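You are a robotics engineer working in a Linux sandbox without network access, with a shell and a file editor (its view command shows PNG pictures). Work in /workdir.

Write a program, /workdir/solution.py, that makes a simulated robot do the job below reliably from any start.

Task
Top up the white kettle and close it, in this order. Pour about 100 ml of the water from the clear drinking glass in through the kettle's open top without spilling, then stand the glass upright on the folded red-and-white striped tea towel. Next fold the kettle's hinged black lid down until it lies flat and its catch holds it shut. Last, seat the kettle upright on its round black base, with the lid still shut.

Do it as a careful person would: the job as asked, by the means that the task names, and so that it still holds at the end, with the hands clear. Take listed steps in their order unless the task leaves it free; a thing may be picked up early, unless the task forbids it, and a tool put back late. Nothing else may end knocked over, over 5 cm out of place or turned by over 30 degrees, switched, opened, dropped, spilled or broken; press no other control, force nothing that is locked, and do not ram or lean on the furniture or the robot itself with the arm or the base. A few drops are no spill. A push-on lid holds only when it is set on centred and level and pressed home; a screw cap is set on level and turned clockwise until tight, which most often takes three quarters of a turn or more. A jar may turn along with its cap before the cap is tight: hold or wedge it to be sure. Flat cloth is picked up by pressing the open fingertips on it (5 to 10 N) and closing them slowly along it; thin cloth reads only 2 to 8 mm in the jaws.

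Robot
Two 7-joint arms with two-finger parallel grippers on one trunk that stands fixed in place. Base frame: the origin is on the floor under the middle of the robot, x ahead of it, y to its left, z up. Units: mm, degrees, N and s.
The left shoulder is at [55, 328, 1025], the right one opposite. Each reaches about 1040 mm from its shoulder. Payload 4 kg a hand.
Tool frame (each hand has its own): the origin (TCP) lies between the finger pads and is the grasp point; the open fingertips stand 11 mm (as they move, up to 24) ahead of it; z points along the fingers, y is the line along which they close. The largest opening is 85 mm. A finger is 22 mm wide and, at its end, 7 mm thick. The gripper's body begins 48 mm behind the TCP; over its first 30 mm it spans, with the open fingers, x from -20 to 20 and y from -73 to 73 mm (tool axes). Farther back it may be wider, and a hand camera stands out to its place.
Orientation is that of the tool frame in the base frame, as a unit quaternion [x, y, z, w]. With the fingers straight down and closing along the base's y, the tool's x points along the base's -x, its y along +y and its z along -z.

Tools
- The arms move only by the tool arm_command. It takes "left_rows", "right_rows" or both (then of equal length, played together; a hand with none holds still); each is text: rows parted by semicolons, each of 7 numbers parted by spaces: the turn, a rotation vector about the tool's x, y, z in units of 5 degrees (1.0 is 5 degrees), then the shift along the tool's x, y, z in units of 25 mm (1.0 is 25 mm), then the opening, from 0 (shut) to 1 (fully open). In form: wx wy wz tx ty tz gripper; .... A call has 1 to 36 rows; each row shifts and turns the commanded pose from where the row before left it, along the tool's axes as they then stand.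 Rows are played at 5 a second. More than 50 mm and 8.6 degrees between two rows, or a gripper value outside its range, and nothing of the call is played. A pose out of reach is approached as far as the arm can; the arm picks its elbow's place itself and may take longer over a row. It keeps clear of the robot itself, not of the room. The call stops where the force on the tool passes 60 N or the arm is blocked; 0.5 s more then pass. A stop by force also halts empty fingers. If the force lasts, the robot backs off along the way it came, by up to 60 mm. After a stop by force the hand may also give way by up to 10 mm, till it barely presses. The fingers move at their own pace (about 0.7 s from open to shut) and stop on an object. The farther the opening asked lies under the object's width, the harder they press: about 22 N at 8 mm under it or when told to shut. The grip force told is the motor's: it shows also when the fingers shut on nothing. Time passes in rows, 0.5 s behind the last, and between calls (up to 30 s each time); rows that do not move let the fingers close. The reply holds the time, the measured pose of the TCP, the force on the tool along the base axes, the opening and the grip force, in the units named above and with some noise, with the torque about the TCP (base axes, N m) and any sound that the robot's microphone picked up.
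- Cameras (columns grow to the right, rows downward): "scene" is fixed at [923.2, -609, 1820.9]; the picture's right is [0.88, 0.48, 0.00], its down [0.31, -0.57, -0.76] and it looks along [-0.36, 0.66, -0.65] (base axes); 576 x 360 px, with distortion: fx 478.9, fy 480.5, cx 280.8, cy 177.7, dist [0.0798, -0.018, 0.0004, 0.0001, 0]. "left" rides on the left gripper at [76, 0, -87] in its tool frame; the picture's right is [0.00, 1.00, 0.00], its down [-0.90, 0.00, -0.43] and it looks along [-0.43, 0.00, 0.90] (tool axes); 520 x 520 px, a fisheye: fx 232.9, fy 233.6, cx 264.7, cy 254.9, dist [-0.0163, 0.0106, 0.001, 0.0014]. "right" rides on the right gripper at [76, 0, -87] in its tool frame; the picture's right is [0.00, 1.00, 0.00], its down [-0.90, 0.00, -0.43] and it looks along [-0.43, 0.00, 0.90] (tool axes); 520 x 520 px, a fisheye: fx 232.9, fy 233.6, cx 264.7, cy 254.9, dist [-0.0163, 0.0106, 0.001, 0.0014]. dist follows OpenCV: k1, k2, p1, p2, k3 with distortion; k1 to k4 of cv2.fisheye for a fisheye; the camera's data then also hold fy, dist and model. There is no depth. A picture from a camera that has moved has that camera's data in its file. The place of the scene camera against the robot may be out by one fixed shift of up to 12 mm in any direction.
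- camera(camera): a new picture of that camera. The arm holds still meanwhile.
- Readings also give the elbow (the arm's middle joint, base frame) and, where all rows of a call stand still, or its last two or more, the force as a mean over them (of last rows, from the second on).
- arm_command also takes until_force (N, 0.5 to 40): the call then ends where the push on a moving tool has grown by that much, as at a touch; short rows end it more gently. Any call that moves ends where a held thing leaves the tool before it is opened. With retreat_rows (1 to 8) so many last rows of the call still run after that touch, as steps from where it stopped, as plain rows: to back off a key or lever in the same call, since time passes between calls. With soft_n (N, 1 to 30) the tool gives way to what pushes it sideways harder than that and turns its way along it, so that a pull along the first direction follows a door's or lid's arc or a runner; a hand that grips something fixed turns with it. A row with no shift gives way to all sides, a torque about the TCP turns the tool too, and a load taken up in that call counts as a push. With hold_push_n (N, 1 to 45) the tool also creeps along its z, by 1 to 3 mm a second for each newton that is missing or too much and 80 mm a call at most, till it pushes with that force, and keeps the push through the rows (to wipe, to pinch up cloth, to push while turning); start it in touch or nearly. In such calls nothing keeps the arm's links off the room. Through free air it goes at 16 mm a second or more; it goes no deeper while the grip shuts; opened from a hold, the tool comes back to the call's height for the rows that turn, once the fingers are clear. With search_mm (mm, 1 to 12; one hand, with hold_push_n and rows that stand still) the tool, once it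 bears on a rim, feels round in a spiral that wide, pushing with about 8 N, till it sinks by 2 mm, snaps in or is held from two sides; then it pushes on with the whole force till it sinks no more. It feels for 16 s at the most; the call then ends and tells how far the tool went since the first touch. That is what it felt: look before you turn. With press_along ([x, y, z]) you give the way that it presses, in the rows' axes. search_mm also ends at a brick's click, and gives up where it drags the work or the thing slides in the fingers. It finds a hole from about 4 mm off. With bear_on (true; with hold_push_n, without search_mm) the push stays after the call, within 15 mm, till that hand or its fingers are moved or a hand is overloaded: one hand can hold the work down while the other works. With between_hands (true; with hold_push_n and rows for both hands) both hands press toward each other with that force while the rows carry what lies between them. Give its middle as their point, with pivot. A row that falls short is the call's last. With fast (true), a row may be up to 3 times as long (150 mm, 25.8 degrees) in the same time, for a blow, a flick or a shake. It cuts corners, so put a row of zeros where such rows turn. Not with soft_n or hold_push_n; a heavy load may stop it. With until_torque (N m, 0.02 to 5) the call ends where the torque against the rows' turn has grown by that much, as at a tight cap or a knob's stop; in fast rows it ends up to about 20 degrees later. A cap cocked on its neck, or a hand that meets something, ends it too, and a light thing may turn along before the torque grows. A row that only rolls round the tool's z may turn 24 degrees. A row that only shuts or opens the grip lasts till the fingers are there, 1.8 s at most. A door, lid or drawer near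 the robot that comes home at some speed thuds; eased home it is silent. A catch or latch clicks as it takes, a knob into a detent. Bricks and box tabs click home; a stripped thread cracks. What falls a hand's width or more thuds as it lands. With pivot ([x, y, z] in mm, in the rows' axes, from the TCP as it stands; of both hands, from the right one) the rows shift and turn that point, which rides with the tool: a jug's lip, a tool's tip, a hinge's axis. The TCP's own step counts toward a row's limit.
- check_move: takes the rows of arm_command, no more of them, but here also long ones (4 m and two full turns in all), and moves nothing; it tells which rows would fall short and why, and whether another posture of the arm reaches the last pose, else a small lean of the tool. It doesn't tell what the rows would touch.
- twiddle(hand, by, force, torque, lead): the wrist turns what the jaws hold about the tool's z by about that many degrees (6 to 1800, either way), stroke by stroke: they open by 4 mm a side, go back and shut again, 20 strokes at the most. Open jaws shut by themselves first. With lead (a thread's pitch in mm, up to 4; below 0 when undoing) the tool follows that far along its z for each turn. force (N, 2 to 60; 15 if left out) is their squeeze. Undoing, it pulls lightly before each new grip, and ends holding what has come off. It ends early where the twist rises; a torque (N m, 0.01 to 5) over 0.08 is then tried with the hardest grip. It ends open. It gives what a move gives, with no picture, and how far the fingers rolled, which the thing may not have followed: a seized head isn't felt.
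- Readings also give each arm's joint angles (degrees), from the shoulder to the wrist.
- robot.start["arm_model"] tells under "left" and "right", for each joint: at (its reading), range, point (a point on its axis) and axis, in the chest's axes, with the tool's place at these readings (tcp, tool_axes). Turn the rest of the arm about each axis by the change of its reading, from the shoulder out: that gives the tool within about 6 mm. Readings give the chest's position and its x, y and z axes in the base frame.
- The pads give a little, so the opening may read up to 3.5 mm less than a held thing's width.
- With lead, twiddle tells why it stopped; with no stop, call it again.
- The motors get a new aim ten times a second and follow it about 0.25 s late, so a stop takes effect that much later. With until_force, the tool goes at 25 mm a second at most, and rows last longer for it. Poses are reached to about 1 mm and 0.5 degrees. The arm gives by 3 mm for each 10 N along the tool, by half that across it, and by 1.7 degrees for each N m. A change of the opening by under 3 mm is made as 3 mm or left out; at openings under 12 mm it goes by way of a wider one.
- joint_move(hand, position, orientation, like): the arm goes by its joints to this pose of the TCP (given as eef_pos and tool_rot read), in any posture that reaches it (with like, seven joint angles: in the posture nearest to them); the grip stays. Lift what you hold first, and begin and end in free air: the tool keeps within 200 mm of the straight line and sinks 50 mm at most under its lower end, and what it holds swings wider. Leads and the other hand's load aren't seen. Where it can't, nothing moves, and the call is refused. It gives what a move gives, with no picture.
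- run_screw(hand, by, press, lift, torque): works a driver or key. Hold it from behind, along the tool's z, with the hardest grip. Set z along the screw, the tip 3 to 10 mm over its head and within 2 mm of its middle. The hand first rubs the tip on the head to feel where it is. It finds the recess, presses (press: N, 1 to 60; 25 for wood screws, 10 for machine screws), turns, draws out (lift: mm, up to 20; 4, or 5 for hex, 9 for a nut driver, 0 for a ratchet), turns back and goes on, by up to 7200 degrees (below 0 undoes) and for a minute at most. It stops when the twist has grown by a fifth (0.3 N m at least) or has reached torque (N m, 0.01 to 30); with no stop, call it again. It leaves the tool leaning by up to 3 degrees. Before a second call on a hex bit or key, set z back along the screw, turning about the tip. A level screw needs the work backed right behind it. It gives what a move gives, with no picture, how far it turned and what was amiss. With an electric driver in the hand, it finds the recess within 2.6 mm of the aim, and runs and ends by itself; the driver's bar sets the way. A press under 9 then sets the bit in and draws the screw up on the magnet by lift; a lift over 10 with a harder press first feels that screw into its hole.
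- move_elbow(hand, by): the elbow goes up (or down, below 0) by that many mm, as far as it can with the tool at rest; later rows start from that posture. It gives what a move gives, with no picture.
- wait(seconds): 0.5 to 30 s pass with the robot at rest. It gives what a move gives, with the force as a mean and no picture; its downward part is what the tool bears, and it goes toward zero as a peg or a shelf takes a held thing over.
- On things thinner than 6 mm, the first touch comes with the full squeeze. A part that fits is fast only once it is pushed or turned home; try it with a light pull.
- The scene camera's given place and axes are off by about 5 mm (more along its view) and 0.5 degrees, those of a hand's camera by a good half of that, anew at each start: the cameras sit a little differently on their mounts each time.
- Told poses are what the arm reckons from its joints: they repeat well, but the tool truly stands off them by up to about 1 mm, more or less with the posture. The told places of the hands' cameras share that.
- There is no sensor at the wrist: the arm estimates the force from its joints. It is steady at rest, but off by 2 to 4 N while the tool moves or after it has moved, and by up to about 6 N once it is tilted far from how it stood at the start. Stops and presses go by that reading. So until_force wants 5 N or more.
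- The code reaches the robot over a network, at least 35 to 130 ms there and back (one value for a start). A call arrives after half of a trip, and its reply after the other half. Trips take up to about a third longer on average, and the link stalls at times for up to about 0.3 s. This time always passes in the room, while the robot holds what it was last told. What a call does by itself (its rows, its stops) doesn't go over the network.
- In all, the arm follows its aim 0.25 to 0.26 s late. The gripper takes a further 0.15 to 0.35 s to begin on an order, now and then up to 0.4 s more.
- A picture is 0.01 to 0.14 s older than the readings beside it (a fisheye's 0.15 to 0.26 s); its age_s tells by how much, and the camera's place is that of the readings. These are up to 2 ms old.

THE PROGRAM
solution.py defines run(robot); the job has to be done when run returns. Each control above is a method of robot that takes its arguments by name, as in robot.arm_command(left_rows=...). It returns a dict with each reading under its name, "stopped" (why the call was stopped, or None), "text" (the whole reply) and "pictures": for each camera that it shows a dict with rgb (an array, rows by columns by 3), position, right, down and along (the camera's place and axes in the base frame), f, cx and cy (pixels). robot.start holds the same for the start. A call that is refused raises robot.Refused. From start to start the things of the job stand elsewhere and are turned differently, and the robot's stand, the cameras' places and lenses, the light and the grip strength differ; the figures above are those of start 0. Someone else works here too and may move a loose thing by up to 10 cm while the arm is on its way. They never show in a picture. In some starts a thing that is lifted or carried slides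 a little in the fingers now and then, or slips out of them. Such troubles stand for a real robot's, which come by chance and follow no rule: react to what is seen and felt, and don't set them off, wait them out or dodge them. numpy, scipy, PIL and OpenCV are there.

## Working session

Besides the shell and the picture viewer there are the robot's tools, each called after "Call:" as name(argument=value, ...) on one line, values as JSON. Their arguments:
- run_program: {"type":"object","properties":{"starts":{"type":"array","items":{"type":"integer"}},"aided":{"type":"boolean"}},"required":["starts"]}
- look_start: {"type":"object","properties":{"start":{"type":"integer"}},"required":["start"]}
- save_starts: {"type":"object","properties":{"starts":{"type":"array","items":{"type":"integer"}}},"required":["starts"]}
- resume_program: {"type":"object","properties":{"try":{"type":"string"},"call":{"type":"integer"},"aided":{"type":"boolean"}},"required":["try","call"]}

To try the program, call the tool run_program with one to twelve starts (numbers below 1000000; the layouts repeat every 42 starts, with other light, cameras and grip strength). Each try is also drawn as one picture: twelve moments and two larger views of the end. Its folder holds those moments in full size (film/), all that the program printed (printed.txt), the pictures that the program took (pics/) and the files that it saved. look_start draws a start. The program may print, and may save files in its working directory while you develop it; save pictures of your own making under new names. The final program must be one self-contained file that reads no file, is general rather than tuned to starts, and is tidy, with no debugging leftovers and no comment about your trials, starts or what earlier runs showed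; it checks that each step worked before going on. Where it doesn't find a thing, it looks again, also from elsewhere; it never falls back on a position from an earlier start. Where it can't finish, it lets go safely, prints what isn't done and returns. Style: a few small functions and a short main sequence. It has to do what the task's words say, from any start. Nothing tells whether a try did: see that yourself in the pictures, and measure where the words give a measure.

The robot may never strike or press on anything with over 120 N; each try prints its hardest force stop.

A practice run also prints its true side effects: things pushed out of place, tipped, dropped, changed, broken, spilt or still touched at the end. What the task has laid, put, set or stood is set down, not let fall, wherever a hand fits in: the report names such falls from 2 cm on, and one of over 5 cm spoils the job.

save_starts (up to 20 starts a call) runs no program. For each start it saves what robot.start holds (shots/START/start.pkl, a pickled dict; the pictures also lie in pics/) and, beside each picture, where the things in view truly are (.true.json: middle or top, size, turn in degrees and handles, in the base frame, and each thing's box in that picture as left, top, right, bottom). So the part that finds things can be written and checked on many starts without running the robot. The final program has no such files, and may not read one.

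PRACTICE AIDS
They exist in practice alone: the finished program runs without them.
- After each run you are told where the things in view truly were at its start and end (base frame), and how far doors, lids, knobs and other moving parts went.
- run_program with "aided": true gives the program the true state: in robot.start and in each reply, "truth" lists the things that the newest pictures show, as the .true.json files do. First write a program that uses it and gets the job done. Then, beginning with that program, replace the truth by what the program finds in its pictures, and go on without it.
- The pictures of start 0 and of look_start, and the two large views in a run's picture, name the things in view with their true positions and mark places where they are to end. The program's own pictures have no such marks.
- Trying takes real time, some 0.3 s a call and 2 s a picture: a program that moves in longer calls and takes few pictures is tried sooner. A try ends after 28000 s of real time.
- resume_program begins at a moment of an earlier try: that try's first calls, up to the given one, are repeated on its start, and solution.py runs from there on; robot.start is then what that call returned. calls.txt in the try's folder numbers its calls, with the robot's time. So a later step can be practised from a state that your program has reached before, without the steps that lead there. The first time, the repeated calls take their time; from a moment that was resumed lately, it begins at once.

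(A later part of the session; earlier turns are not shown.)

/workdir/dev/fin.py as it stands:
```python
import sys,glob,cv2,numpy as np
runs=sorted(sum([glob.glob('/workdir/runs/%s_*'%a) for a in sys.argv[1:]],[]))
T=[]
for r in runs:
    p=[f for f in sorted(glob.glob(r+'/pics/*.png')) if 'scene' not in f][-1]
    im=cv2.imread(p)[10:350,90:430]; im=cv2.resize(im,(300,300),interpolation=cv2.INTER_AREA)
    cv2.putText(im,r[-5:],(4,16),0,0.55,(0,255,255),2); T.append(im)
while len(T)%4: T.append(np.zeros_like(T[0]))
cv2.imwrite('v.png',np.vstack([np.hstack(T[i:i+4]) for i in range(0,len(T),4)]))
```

Call:
run_program(starts=[37800,37801,37803,37804,37805,37807,37811,37812,37813,37814,37816,37817])

```text
start 37800: the program ran to its end; ended at 448 s after 322 calls; force stops 0; side effects: none; picture: runs/088_start37800/film.png
truly, at the start (base frame, mm): drinking glass middle [615.0, -91.0, 956.0], turned 109.0 degrees; kettle middle [823.0, 133.0, 1008.0], turned -12.0 degrees; folded tea towel middle [562.0, 224.0, 918.0], turned 54.0 degrees; kettle lid middle [844.0, 129.0, 1166.0], turned to 81.8 degrees (shut 0.0, open 82.0); kettle base top [959.0, 317.0, 927.0], turned -64.0 degrees
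truly, at the end (base frame, mm): drinking glass middle [563.0, 225.0, 973.0], turned 132.0 degrees; kettle middle [958.0, 318.0, 1028.0], turned 124.0 degrees; folded tea towel middle [562.0, 224.0, 918.0], turned 54.0 degrees; kettle lid middle [967.0, 293.0, 1129.0], turned to -0.0 degrees (shut 0.0, open 82.0); kettle base cord middle [1021.0, 256.0, 956.0]; kettle base middle [979.0, 296.0, 921.0], turned 19.0 degrees; kettle base plug middle [1088.0, 140.0, 1080.0], turned -90.0 degrees; empty condensed milk tin middle [1030.0, 30.0, 951.0], turned -180.0 degrees; top kitchen unit drawer middle [725.0, 199.0, 787.0], slid to 0.0 (shut 0.0, open 475.0); washing-up liquid cap middle [1008.0, -69.0, 1091.0], turned -90.0 degrees; bottle of washing-up liquid middle [1008.0, -69.0, 1002.0], turned -90.0 degrees
truly, parts that move: kettle lid turns from 0 (shut) to 82 (open) degrees: 81.8 at the start, -0 to 81.9 on the way, -0 at the end; kettle switch turns from 0 (shut) to 14 (open) degrees: 0 at the start, 0 to 0 on the way, 0 at the end; top kitchen unit drawer slides from 0 (shut) to 475 (open) mm: 0 at the start, 0 to 0 on the way, 0 at the end; second kitchen unit drawer slides from 0 (shut) to 475 (open) mm: 0 at the start, 0 to 0 on the way, 0 at the end
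About 103 ml were poured.
All done.

start 37801: the program ran to its end; ended at 362 s after 254 calls; force stops 0; side effects: none; picture: runs/088_start37801/film.png
truly, at the start (base frame, mm): drinking glass middle [608.0, 65.0, 956.0], turned 143.0 degrees; kettle middle [881.0, -23.0, 1008.0], turned 89.0 degrees; folded tea towel middle [604.0, 340.0, 918.0], turned 143.0 degrees; kettle lid middle [880.0, -1.0, 1166.0], turned to 81.8 degrees (shut 0.0, open 82.0); kettle base top [953.0, 324.0, 927.0], turned -107.0 degrees
truly, at the end (base frame, mm): drinking glass middle [602.0, 337.0, 973.0], turned 176.0 degrees; kettle middle [932.0, 350.0, 1024.0], turned 128.0 degrees; folded tea towel middle [604.0, 340.0, 918.0], turned 144.0 degrees; kettle lid middle [949.0, 327.0, 1125.0], turned to -0.0 degrees (shut 0.0, open 82.0); kettle base middle [953.0, 324.0, 921.0], turned -17.0 degrees; kettle base cord middle [1048.0, 277.0, 962.0]; kettle base plug middle [1088.0, 140.0, 1080.0], turned -90.0 degrees; top kitchen unit drawer middle [725.0, 199.0, 787.0], slid to 0.0 (shut 0.0, open 475.0); empty condensed milk tin middle [1031.0, 30.0, 951.0], turned 180.0 degrees; washing-up liquid cap middle [1008.0, -69.0, 1091.0], turned -90.0 degrees; bottle of washing-up liquid middle [1008.0, -69.0, 1002.0], turned -90.0 degrees; second kitchen unit drawer middle [725.0, 199.0, 642.0], slid to 0.0 (shut 0.0, open 475.0)
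truly, parts that move: kettle lid turns from 0 (shut) to 82 (open) degrees: 81.8 at the start, -0 to 81.9 on the way, -0 at the end; top kitchen unit drawer slides from 0 (shut) to 475 (open) mm: 0 at the start, 0 to 0 on the way, 0 at the end; kettle switch turns from 0 (shut) to 14 (open) degrees: 0 at the start, 0 to 0 on the way, 0 at the end; second kitchen unit drawer slides from 0 (shut) to 475 (open) mm: 0 at the start, 0 to 0 on the way, 0 at the end; tap spout turns from 0 (shut) to 60 (open) degrees: 0 at the start, 0 to 0 on the way, 0 at the end
About 98 ml were poured.
All done.

start 37803: the program ran to its end; ended at 356 s after 235 calls; force stops 0; side effects: none; picture: runs/088_start37803/film.png
truly, at the start (base frame, mm): drinking glass middle [616.0, -38.0, 956.0], turned 75.0 degrees; kettle middle [870.0, 63.0, 1008.0], turned -98.0 degrees; folded tea towel middle [626.0, 202.0, 918.0], turned 30.0 degrees; kettle lid middle [868.0, 41.0, 1166.0], turned to 81.8 degrees (shut 0.0, open 82.0); kettle base top [897.0, 303.0, 927.0], turned 85.0 degrees
truly, at the end (base frame, mm): drinking glass middle [624.0, 197.0, 973.0], turned 64.0 degrees; kettle middle [896.0, 275.0, 1024.0], turned -99.0 degrees; folded tea towel middle [626.0, 202.0, 918.0], turned 30.0 degrees; kettle lid middle [901.0, 302.0, 1125.0], turned to -0.0 degrees (shut 0.0, open 82.0); kettle switch middle [797.0, 266.0, 948.0], turned to 0.0 degrees (shut 0.0, open 14.0); kettle base middle [897.0, 303.0, 921.0], turned 175.0 degrees; kettle base cord middle [960.0, 153.0, 974.0]; top kitchen unit drawer middle [725.0, 199.0, 787.0], slid to 0.0 (shut 0.0, open 475.0); kettle base plug middle [1088.0, 140.0, 1080.0], turned -90.0 degrees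; empty condensed milk tin middle [1030.0, 30.0, 951.0], turned -180.0 degrees; washing-up liquid cap middle [1008.0, -69.0, 1091.0], turned -90.0 degrees; bottle of washing-up liquid middle [1008.0, -69.0, 1002.0], turned -90.0 degrees; second kitchen unit drawer middle [725.0, 199.0, 642.0], slid to 0.0 (shut 0.0, open 475.0)
truly, parts that move: kettle lid turns from 0 (shut) to 82 (open) degrees: 81.8 at the start, -0 to 81.8 on the way, -0 at the end; kettle switch turns from 0 (shut) to 14 (open) degrees: 0 at the start, 0 to 0 on the way, 0 at the end; top kitchen unit drawer slides from 0 (shut) to 475 (open) mm: 0 at the start, 0 to 0 on the way, 0 at the end; second kitchen unit drawer slides from 0 (shut) to 475 (open) mm: 0 at the start, 0 to 0 on the way, 0 at the end; tap spout turns from 0 (shut) to 60 (open) degrees: 0 at the start, 0 to 0 on the way, 0 at the end
About 95 ml were poured.
All done.

start 37804: the program ran to its end; ended at 361 s after 253 calls; force stops 0; side effects: none; picture: runs/088_start37804/film.png
truly, at the start (base frame, mm): drinking glass middle [640.0, -130.0, 956.0], turned -3.0 degrees; kettle middle [864.0, 2.0, 1008.0], turned -98.0 degrees; folded tea towel middle [605.0, 136.0, 918.0], turned -46.0 degrees; kettle lid middle [861.0, -20.0, 1166.0], turned to 81.8 degrees (shut 0.0, open 82.0); kettle base top [888.0, 303.0, 927.0], turned 54.0 degrees
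truly, at the end (base frame, mm): drinking glass middle [601.0, 136.0, 973.0], turned -1.0 degrees; kettle middle [880.0, 275.0, 1024.0], turned -105.0 degrees; folded tea towel middle [605.0, 136.0, 918.0], turned -46.0 degrees; kettle lid middle [888.0, 302.0, 1125.0], turned to -0.0 degrees (shut 0.0, open 82.0); kettle base top [888.0, 303.0, 927.0], turned 54.0 degrees; kettle switch middle [781.0, 277.0, 948.0], turned to 0.0 degrees (shut 0.0, open 14.0); kettle base middle [888.0, 303.0, 921.0], turned 144.0 degrees; kettle base cord middle [943.0, 189.0, 976.0]; top kitchen unit drawer middle [725.0, 199.0, 787.0], slid to 0.0 (shut 0.0, open 475.0); kettle base plug middle [1088.0, 140.0, 1080.0], turned -90.0 degrees; empty condensed milk tin middle [1030.0, 30.0, 951.0], turned -180.0 degrees; washing-up liquid cap middle [1008.0, -69.0, 1091.0], turned -90.0 degrees; bottle of washing-up liquid middle [1008.0, -69.0, 1002.0], turned -90.0 degrees; second kitchen unit drawer middle [725.0, 199.0, 642.0], slid to 0.0 (shut 0.0, open 475.0)
truly, parts that move: kettle lid turns from 0 (shut) to 82 (open) degrees: 81.8 at the start, -0 to 81.8 on the way, -0 at the end; kettle switch turns from 0 (shut) to 14 (open) degrees: 0 at the start, 0 to 0 on the way, 0 at the end; top kitchen unit drawer slides from 0 (shut) to 475 (open) mm: 0 at the start, 0 to 0 on the way, 0 at the end; tap spout turns from 0 (shut) to 60 (open) degrees: 0 at the start, 0 to 0 on the way, 0 at the end; second kitchen unit drawer slides from 0 (shut) to 475 (open) mm: 0 at the start, 0 to 0 on the way, 0 at the end
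About 97 ml were poured.
All done.

start 37805: the program ran to its end; ended at 525 s after 375 calls; force stops 0; side effects: none; picture: runs/088_start37805/film.png
truly, at the start (base frame, mm): drinking glass middle [655.0, 134.0, 956.0], turned 72.0 degrees; kettle middle [914.0, 33.0, 1008.0], turned -89.0 degrees; folded tea towel middle [646.0, 362.0, 918.0], turned 129.0 degrees; kettle lid middle [915.0, 11.0, 1166.0], turned to 81.8 degrees (shut 0.0, open 82.0); kettle base top [934.0, 329.0, 927.0], turned 163.0 degrees
truly, at the end (base frame, mm): drinking glass middle [643.0, 359.0, 973.0], turned 64.0 degrees; kettle middle [911.0, 352.0, 1024.0], turned 135.0 degrees; folded tea towel middle [646.0, 362.0, 918.0], turned 129.0 degrees; kettle lid middle [931.0, 332.0, 1125.0], turned to -0.0 degrees (shut 0.0, open 82.0); kettle base middle [934.0, 329.0, 921.0], turned -107.0 degrees; top kitchen unit drawer middle [775.0, 199.0, 787.0], slid to 0.0 (shut 0.0, open 475.0); kettle base cord middle [1075.0, 176.0, 943.0]; kettle base plug middle [1138.0, 140.0, 1080.0], turned -90.0 degrees; empty condensed milk tin middle [1080.0, 30.0, 951.0], turned -180.0 degrees; washing-up liquid cap middle [1058.0, -69.0, 1091.0], turned -90.0 degrees; bottle of washing-up liquid middle [1058.0, -69.0, 1002.0], turned -90.0 degrees; second kitchen unit drawer middle [775.0, 199.0, 642.0], slid to 0.0 (shut 0.0, open 475.0)
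truly, parts that move: kettle lid turns from 0 (shut) to 82 (open) degrees: 81.8 at the start, -0 to 81.9 on the way, -0 at the end; kettle switch turns from 0 (shut) to 14 (open) degrees: 0 at the start, 0 to 0 on the way, 0 at the end; top kitchen unit drawer slides from 0 (shut) to 475 (open) mm: 0 at the start, 0 to 0 on the way, 0 at the end; second kitchen unit drawer slides from 0 (shut) to 475 (open) mm: 0 at the start, 0 to 0 on the way, 0 at the end; tap spout turns from 0 (shut) to 60 (open) degrees: 0 at the start, 0 to 0 on the way, 0 at the end
About 100 ml were poured.
All done.

start 37807: the program ran to its end; ended at 372 s after 217 calls; force stops 0; side effects: none; picture: runs/088_start37807/film.png
truly, at the start (base frame, mm): drinking glass middle [649.0, -24.0, 956.0], turned -72.0 degrees; kettle middle [843.0, 109.0, 1008.0], turned -102.0 degrees; folded tea towel middle [571.0, 227.0, 918.0], turned -1.0 degrees; kettle lid middle [839.0, 88.0, 1166.0], turned to 81.8 degrees (shut 0.0, open 82.0); kettle base top [915.0, 357.0, 927.0], turned 89.0 degrees
truly, at the end (base frame, mm): drinking glass middle [563.0, 224.0, 973.0], turned -81.0 degrees; kettle middle [908.0, 328.0, 1024.0], turned -103.0 degrees; folded tea towel middle [571.0, 227.0, 918.0], turned -1.0 degrees; kettle lid middle [915.0, 355.0, 1125.0], turned to -0.0 degrees (shut 0.0, open 82.0); kettle switch middle [808.0, 327.0, 948.0], turned to 0.0 degrees (shut 0.0, open 14.0); kettle base middle [915.0, 357.0, 921.0], turned 179.0 degrees; kettle base cord middle [971.0, 196.0, 966.0]; top kitchen unit drawer middle [725.0, 249.0, 787.0], slid to 0.0 (shut 0.0, open 475.0); kettle base plug middle [1088.0, 190.0, 1080.0], turned -90.0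 degrees; empty condensed milk tin middle [1030.0, 80.0, 951.0], turned -180.0 degrees; washing-up liquid cap middle [1008.0, -19.0, 1091.0], turned -90.0 degrees; bottle of washing-up liquid middle [1008.0, -19.0, 1002.0], turned -90.0 degrees; second kitchen unit drawer middle [725.0, 249.0, 642.0], slid to 0.0 (shut 0.0, open 475.0)
truly, parts that move: kettle lid turns from 0 (shut) to 82 (open) degrees: 81.8 at the start, -0 to 81.8 on the way, -0 at the end; kettle switch turns from 0 (shut) to 14 (open) degrees: 0 at the start, 0 to 0 on the way, 0 at the end; top kitchen unit drawer slides from 0 (shut) to 475 (open) mm: 0 at the start, 0 to 0 on the way, 0 at the end; tap spout turns from 0 (shut) to 60 (open) degrees: 0 at the start, 0 to 0 on the way, 0 at the end; second kitchen unit drawer slides from 0 (shut) to 475 (open) mm: 0 at the start, 0 to 0 on the way, 0 at the end
About 100 ml were poured.
All done.

start 37811: the program ran to its end; ended at 466 s after 334 calls; force stops 0; side effects: none; picture: runs/088_start37811/film.png
truly, at the start (base frame, mm): drinking glass middle [670.0, -66.0, 956.0], turned 63.0 degrees; kettle middle [840.0, 53.0, 1008.0], turned 97.0 degrees; folded tea towel middle [556.0, 152.0, 918.0], turned 6.0 degrees; kettle lid middle [837.0, 75.0, 1166.0], turned to 81.8 degrees (shut 0.0, open 82.0); kettle base top [880.0, 346.0, 927.0], turned 89.0 degrees
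truly, at the end (base frame, mm): drinking glass middle [554.0, 151.0, 973.0], turned 76.0 degrees; kettle middle [866.0, 318.0, 1024.0], turned -112.0 degrees; folded tea towel middle [556.0, 152.0, 918.0], turned 6.0 degrees; kettle lid middle [877.0, 344.0, 1125.0], turned to -0.0 degrees (shut 0.0, open 82.0); kettle base top [880.0, 346.0, 927.0], turned 89.0 degrees; kettle switch middle [767.0, 333.0, 948.0], turned to 0.0 degrees (shut 0.0, open 14.0); kettle base middle [880.0, 346.0, 921.0], turned 179.0 degrees; kettle base cord middle [957.0, 176.0, 968.0]; top kitchen unit drawer middle [725.0, 199.0, 787.0], slid to 0.0 (shut 0.0, open 475.0); kettle base plug middle [1088.0, 140.0, 1080.0], turned -90.0 degrees; empty condensed milk tin middle [1030.0, 30.0, 951.0], turned -180.0 degrees; second kitchen unit drawer middle [725.0, 199.0, 642.0], slid to 0.0 (shut 0.0, open 475.0)
truly, parts that move: kettle lid turns from 0 (shut) to 82 (open) degrees: 81.8 at the start, -0 to 81.9 on the way, -0 at the end; kettle switch turns from 0 (shut) to 14 (open) degrees: 0 at the start, 0 to 0 on the way, 0 at the end; top kitchen unit drawer slides from 0 (shut) to 475 (open) mm: 0 at the start, 0 to 0 on the way, 0 at the end; second kitchen unit drawer slides from 0 (shut) to 475 (open) mm: 0 at the start, 0 to 0 on the way, 0 at the end; tap spout turns from 0 (shut) to 60 (open) degrees: 0 at the start, 0 to 0 on the way, 0 at the end; tap lever turns from 0 (shut) to 40 (open) degrees: -0 at the start, -0 to -0 on the way, -0 at the end
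About 98 ml were poured.
All done.

start 37812: the program ran to its end; ended at 274 s after 199 calls; force stops 0; side effects: none; picture: runs/088_start37812/film.png
truly, at the start (base frame, mm): drinking glass middle [574.0, 56.0, 956.0], turned 51.0 degrees; kettle middle [821.0, 60.0, 1008.0], turned 92.0 degrees; folded tea towel middle [557.0, 337.0, 918.0], turned -164.0 degrees; kettle lid middle [819.0, 82.0, 1166.0], turned to 81.8 degrees (shut 0.0, open 82.0); kettle base top [910.0, 306.0, 927.0], turned -82.0 degrees
truly, at the end (base frame, mm): drinking glass middle [554.0, 336.0, 973.0], turned 74.0 degrees; kettle middle [902.0, 330.0, 1027.0], turned 119.0 degrees; folded tea towel middle [557.0, 337.0, 918.0], turned -164.0 degrees; kettle lid middle [910.0, 304.0, 1128.0], turned to -0.0 degrees (shut 0.0, open 82.0); kettle base middle [924.0, 296.0, 921.0], turned -2.0 degrees; kettle base cord middle [1001.0, 252.0, 959.0]; top kitchen unit drawer middle [725.0, 199.0, 787.0], slid to 0.0 (shut 0.0, open 475.0); kettle base plug middle [1088.0, 140.0, 1080.0], turned -90.0 degrees; empty condensed milk tin middle [1030.0, 30.0, 951.0], turned -180.0 degrees; washing-up liquid cap middle [1008.0, -69.0, 1091.0], turned -90.0 degrees; bottle of washing-up liquid middle [1008.0, -69.0, 1002.0], turned -90.0 degrees; second kitchen unit drawer middle [725.0, 199.0, 642.0], slid to 0.0 (shut 0.0, open 475.0)
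truly, parts that move: kettle lid turns from 0 (shut) to 82 (open) degrees: 81.8 at the start, -0 to 81.8 on the way, -0 at the end; kettle switch turns from 0 (shut) to 14 (open) degrees: 0 at the start, 0 to 0 on the way, 0 at the end; top kitchen unit drawer slides from 0 (shut) to 475 (open) mm: 0 at the start, 0 to 0 on the way, 0 at the end; second kitchen unit drawer slides from 0 (shut) to 475 (open) mm: 0 at the start, 0 to 0 on the way, 0 at the end; tap spout turns from 0 (shut) to 60 (open) degrees: 0 at the start, 0 to 0 on the way, 0 at the end
About 100 ml were poured.
All done.

start 37813: the program ran to its end; ended at 528 s after 376 calls; force stops 0; side effects: none; picture: runs/088_start37813/film.png
truly, at the start (base frame, mm): drinking glass middle [656.0, -9.0, 956.0], turned 131.0 degrees; kettle middle [862.0, -67.0, 1008.0], turned -100.0 degrees; folded tea towel middle [606.0, 317.0, 918.0], turned 131.0 degrees; kettle lid middle [859.0, -88.0, 1166.0], turned to 81.8 degrees (shut 0.0, open 82.0); kettle base top [889.0, 242.0, 927.0], turned 120.0 degrees
truly, at the end (base frame, mm): drinking glass middle [605.0, 318.0, 973.0], turned 132.0 degrees; kettle middle [874.0, 269.0, 1024.0], turned 115.0 degrees; folded tea towel middle [606.0, 317.0, 918.0], turned 132.0 degrees; kettle lid middle [885.0, 243.0, 1125.0], turned to -0.0 degrees (shut 0.0, open 82.0); kettle base middle [889.0, 242.0, 921.0], turned -150.0 degrees; kettle base cord middle [998.0, 105.0, 958.0]; top kitchen unit drawer middle [725.0, 199.0, 787.0], slid to 0.0 (shut 0.0, open 475.0); kettle base plug middle [1088.0, 140.0, 1080.0], turned -90.0 degrees; empty condensed milk tin middle [1030.0, 30.0, 951.0], turned -180.0 degrees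; washing-up liquid cap middle [1008.0, -69.0, 1091.0], turned -90.0 degrees; bottle of washing-up liquid middle [1008.0, -69.0, 1002.0], turned -90.0 degrees; second kitchen unit drawer middle [725.0, 199.0, 642.0], slid to 0.0 (shut 0.0, open 475.0)
truly, parts that move: kettle lid turns from 0 (shut) to 82 (open) degrees: 81.8 at the start, -0 to 81.9 on the way, -0 at the end; kettle switch turns from 0 (shut) to 14 (open) degrees: 0 at the start, 0 to 0 on the way, 0 at the end; top kitchen unit drawer slides from 0 (shut) to 475 (open) mm: 0 at the start, 0 to 0 on the way, 0 at the end; second kitchen unit drawer slides from 0 (shut) to 475 (open) mm: 0 at the start, 0 to 0 on the way, 0 at the end; tap spout turns from 0 (shut) to 60 (open) degrees: 0 at the start, 0 to 0 on the way, 0 at the end; tap lever turns from 0 (shut) to 40 (open) degrees: -0 at the start, -0 to -0 on the way, -0 at the end
About 93 ml were poured.
All done.

start 37814: the program ran to its end; ended at 334 s after 238 calls; force stops 0; side effects: none; picture: runs/088_start37814/film.png
truly, at the start (base frame, mm): drinking glass middle [520.0, 121.0, 956.0], turned 122.0 degrees; kettle middle [780.0, 72.0, 1008.0], turned 121.0 degrees; folded tea towel middle [587.0, 340.0, 918.0], turned -117.0 degrees; kettle lid middle [768.0, 90.0, 1166.0], turned to 81.8 degrees (shut 0.0, open 82.0); kettle base top [953.0, 375.0, 927.0], turned -3.0 degrees
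truly, at the end (base frame, mm): drinking glass middle [585.0, 339.0, 973.0], turned 152.0 degrees; kettle middle [942.0, 392.0, 1027.0], turned 131.0 degrees; folded tea towel middle [587.0, 340.0, 918.0], turned -117.0 degrees; kettle lid middle [962.0, 376.0, 1129.0], turned to -0.0 degrees (shut 0.0, open 82.0); kettle base cord middle [982.0, 280.0, 959.0]; kettle base middle [960.0, 367.0, 921.0], turned 93.0 degrees; kettle base plug middle [1088.0, 190.0, 1080.0], turned -90.0 degrees; empty condensed milk tin middle [1030.0, 80.0, 951.0], turned -180.0 degrees; top kitchen unit drawer middle [725.0, 249.0, 787.0], slid to 0.0 (shut 0.0, open 475.0); washing-up liquid cap middle [1008.0, -19.0, 1091.0], turned -90.0 degrees; bottle of washing-up liquid middle [1008.0, -19.0, 1002.0], turned -90.0 degrees
truly, parts that move: kettle lid turns from 0 (shut) to 82 (open) degrees: 81.8 at the start, -0 to 81.9 on the way, -0 at the end; kettle switch turns from 0 (shut) to 14 (open) degrees: 0 at the start, 0 to 0 on the way, 0 at the end; top kitchen unit drawer slides from 0 (shut) to 475 (open) mm: 0 at the start, 0 to 0 on the way, 0 at the end; second kitchen unit drawer slides from 0 (shut) to 475 (open) mm: 0 at the start, 0 to 0 on the way, 0 at the end; tap spout turns from 0 (shut) to 60 (open) degrees: 0 at the start, 0 to 0 on the way, 0 at the end
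About 99 ml were poured.
All done.

start 37816: the program ran to its end; ended at 303 s after 213 calls; force stops 0; side effects: none; picture: runs/088_start37816/film.png
truly, at the start (base frame, mm): drinking glass middle [595.0, 43.0, 956.0], turned -58.0 degrees; kettle middle [865.0, 145.0, 1008.0], turned -98.0 degrees; folded tea towel middle [611.0, 413.0, 918.0], turned 164.0 degrees; kettle lid middle [862.0, 123.0, 1166.0], turned to 81.8 degrees (shut 0.0, open 82.0); kettle base top [895.0, 386.0, 927.0], turned 81.0 degrees
truly, at the end (base frame, mm): drinking glass middle [607.0, 413.0, 973.0], turned -48.0 degrees; kettle middle [894.0, 354.0, 1024.0], turned -99.0 degrees; folded tea towel middle [611.0, 413.0, 918.0], turned 164.0 degrees; kettle lid middle [899.0, 382.0, 1125.0], turned to -0.0 degrees (shut 0.0, open 82.0); kettle switch middle [795.0, 345.0, 948.0], turned to 0.0 degrees (shut 0.0, open 14.0); kettle base middle [895.0, 386.0, 921.0], turned 171.0 degrees; kettle base cord middle [956.0, 227.0, 973.0]; top kitchen unit drawer middle [725.0, 249.0, 787.0], slid to 0.0 (shut 0.0, open 475.0); kettle base plug middle [1088.0, 190.0, 1080.0], turned -90.0 degrees; empty condensed milk tin middle [1030.0, 80.0, 951.0], turned -180.0 degrees; washing-up liquid cap middle [1008.0, -19.0, 1091.0], turned -90.0 degrees; bottle of washing-up liquid middle [1008.0, -19.0, 1002.0], turned -90.0 degrees; second kitchen unit drawer middle [725.0, 249.0, 642.0], slid to 0.0 (shut 0.0, open 475.0)
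truly, parts that move: kettle lid turns from 0 (shut) to 82 (open) degrees: 81.8 at the start, -0 to 81.8 on the way, -0 at the end; kettle switch turns from 0 (shut) to 14 (open) degrees: 0 at the start, 0 to 0 on the way, 0 at the end; top kitchen unit drawer slides from 0 (shut) to 475 (open) mm: 0 at the start, 0 to 0 on the way, 0 at the end; second kitchen unit drawer slides from 0 (shut) to 475 (open) mm: 0 at the start, 0 to 0 on the way, 0 at the end; tap spout turns from 0 (shut) to 60 (open) degrees: 0 at the start, 0 to 0 on the way, 0 at the end
About 101 ml were poured.
All done.

start 37817: the program ran to its end; ended at 385 s after 243 calls; force stops 0; side effects: none; picture: runs/088_start37817/film.png
truly, at the start (base frame, mm): drinking glass middle [445.0, -489.0, 956.0], turned -53.0 degrees; kettle middle [649.0, -579.0, 1008.0], turned 51.0 degrees; folded tea towel middle [640.0, -199.0, 918.0], turned -17.0 degrees; kettle lid middle [662.0, -562.0, 1166.0], turned to 81.8 degrees (shut 0.0, open 82.0); kettle base top [856.0, -394.0, 927.0], turned 33.0 degrees; door lever middle [8.0, 660.0, 1021.0], turned to -0.0 degrees (shut 0.0, open 40.0); top kitchen unit drawer middle [618.0, -408.0, 787.0], slid to 0.0 (shut 0.0, open 475.0)
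truly, at the end (base frame, mm): drinking glass middle [639.0, -197.0, 973.0], turned -103.0 degrees; kettle middle [832.0, -376.0, 1024.0], turned 149.0 degrees; folded tea towel middle [640.0, -199.0, 918.0], turned -17.0 degrees; kettle lid middle [855.0, -391.0, 1125.0], turned to -0.0 degrees (shut 0.0, open 82.0); kettle base cord middle [781.0, -567.0, 966.0]; kettle base middle [856.0, -394.0, 921.0], turned 123.0 degrees; kettle base plug middle [833.0, -705.0, 1080.0], turned -135.0 degrees; empty condensed milk tin middle [714.0, -742.0, 951.0], turned 135.0 degrees; top kitchen unit drawer middle [618.0, -408.0, 787.0], slid to 0.0 (shut 0.0, open 475.0); washing-up liquid cap middle [629.0, -797.0, 1091.0], turned -135.0 degrees; bottle of washing-up liquid middle [629.0, -797.0, 1002.0], turned -135.0 degrees; door lever middle [8.0, 660.0, 1021.0], turned to -0.0 degrees (shut 0.0, open 40.0)
truly, parts that move: kettle lid turns from 0 (shut) to 82 (open) degrees: 81.8 at the start, -0 to 81.8 on the way, -0 at the end; door lever turns from 0 (shut) to 40 (open) degrees: -0 at the start, -0 to -0 on the way, -0 at the end; top kitchen unit drawer slides from 0 (shut) to 475 (open) mm: 0 at the start, 0 to 0 on the way, 0 at the end; kettle switch turns from 0 (shut) to 14 (open) degrees: 0 at the start, 0 to 0 on the way, 0 at the end; tap spout turns from 0 (shut) to 60 (open) degrees: 0 at the start, 0 to 0 on the way, 0 at the end; tap lever turns from 0 (shut) to 40 (open) degrees: -0 at the start, -0 to -0 on the way, -0 at the end; second kitchen unit drawer slides from 0 (shut) to 475 (open) mm: 0 at the start, 0 to 0 on the way, 0 at the end
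About 98 ml were poured.
All done.
```

```bash
cd /workdir/dev; python fin.py 088; python -c "
import cv2; im=cv2.imread('v.png'); cv2.imwrite('v.png',cv2.resize(im,None,fx=0.8,fy=0.8,interpolation=cv2.INTER_AREA))"
```

```text
(no output)
```

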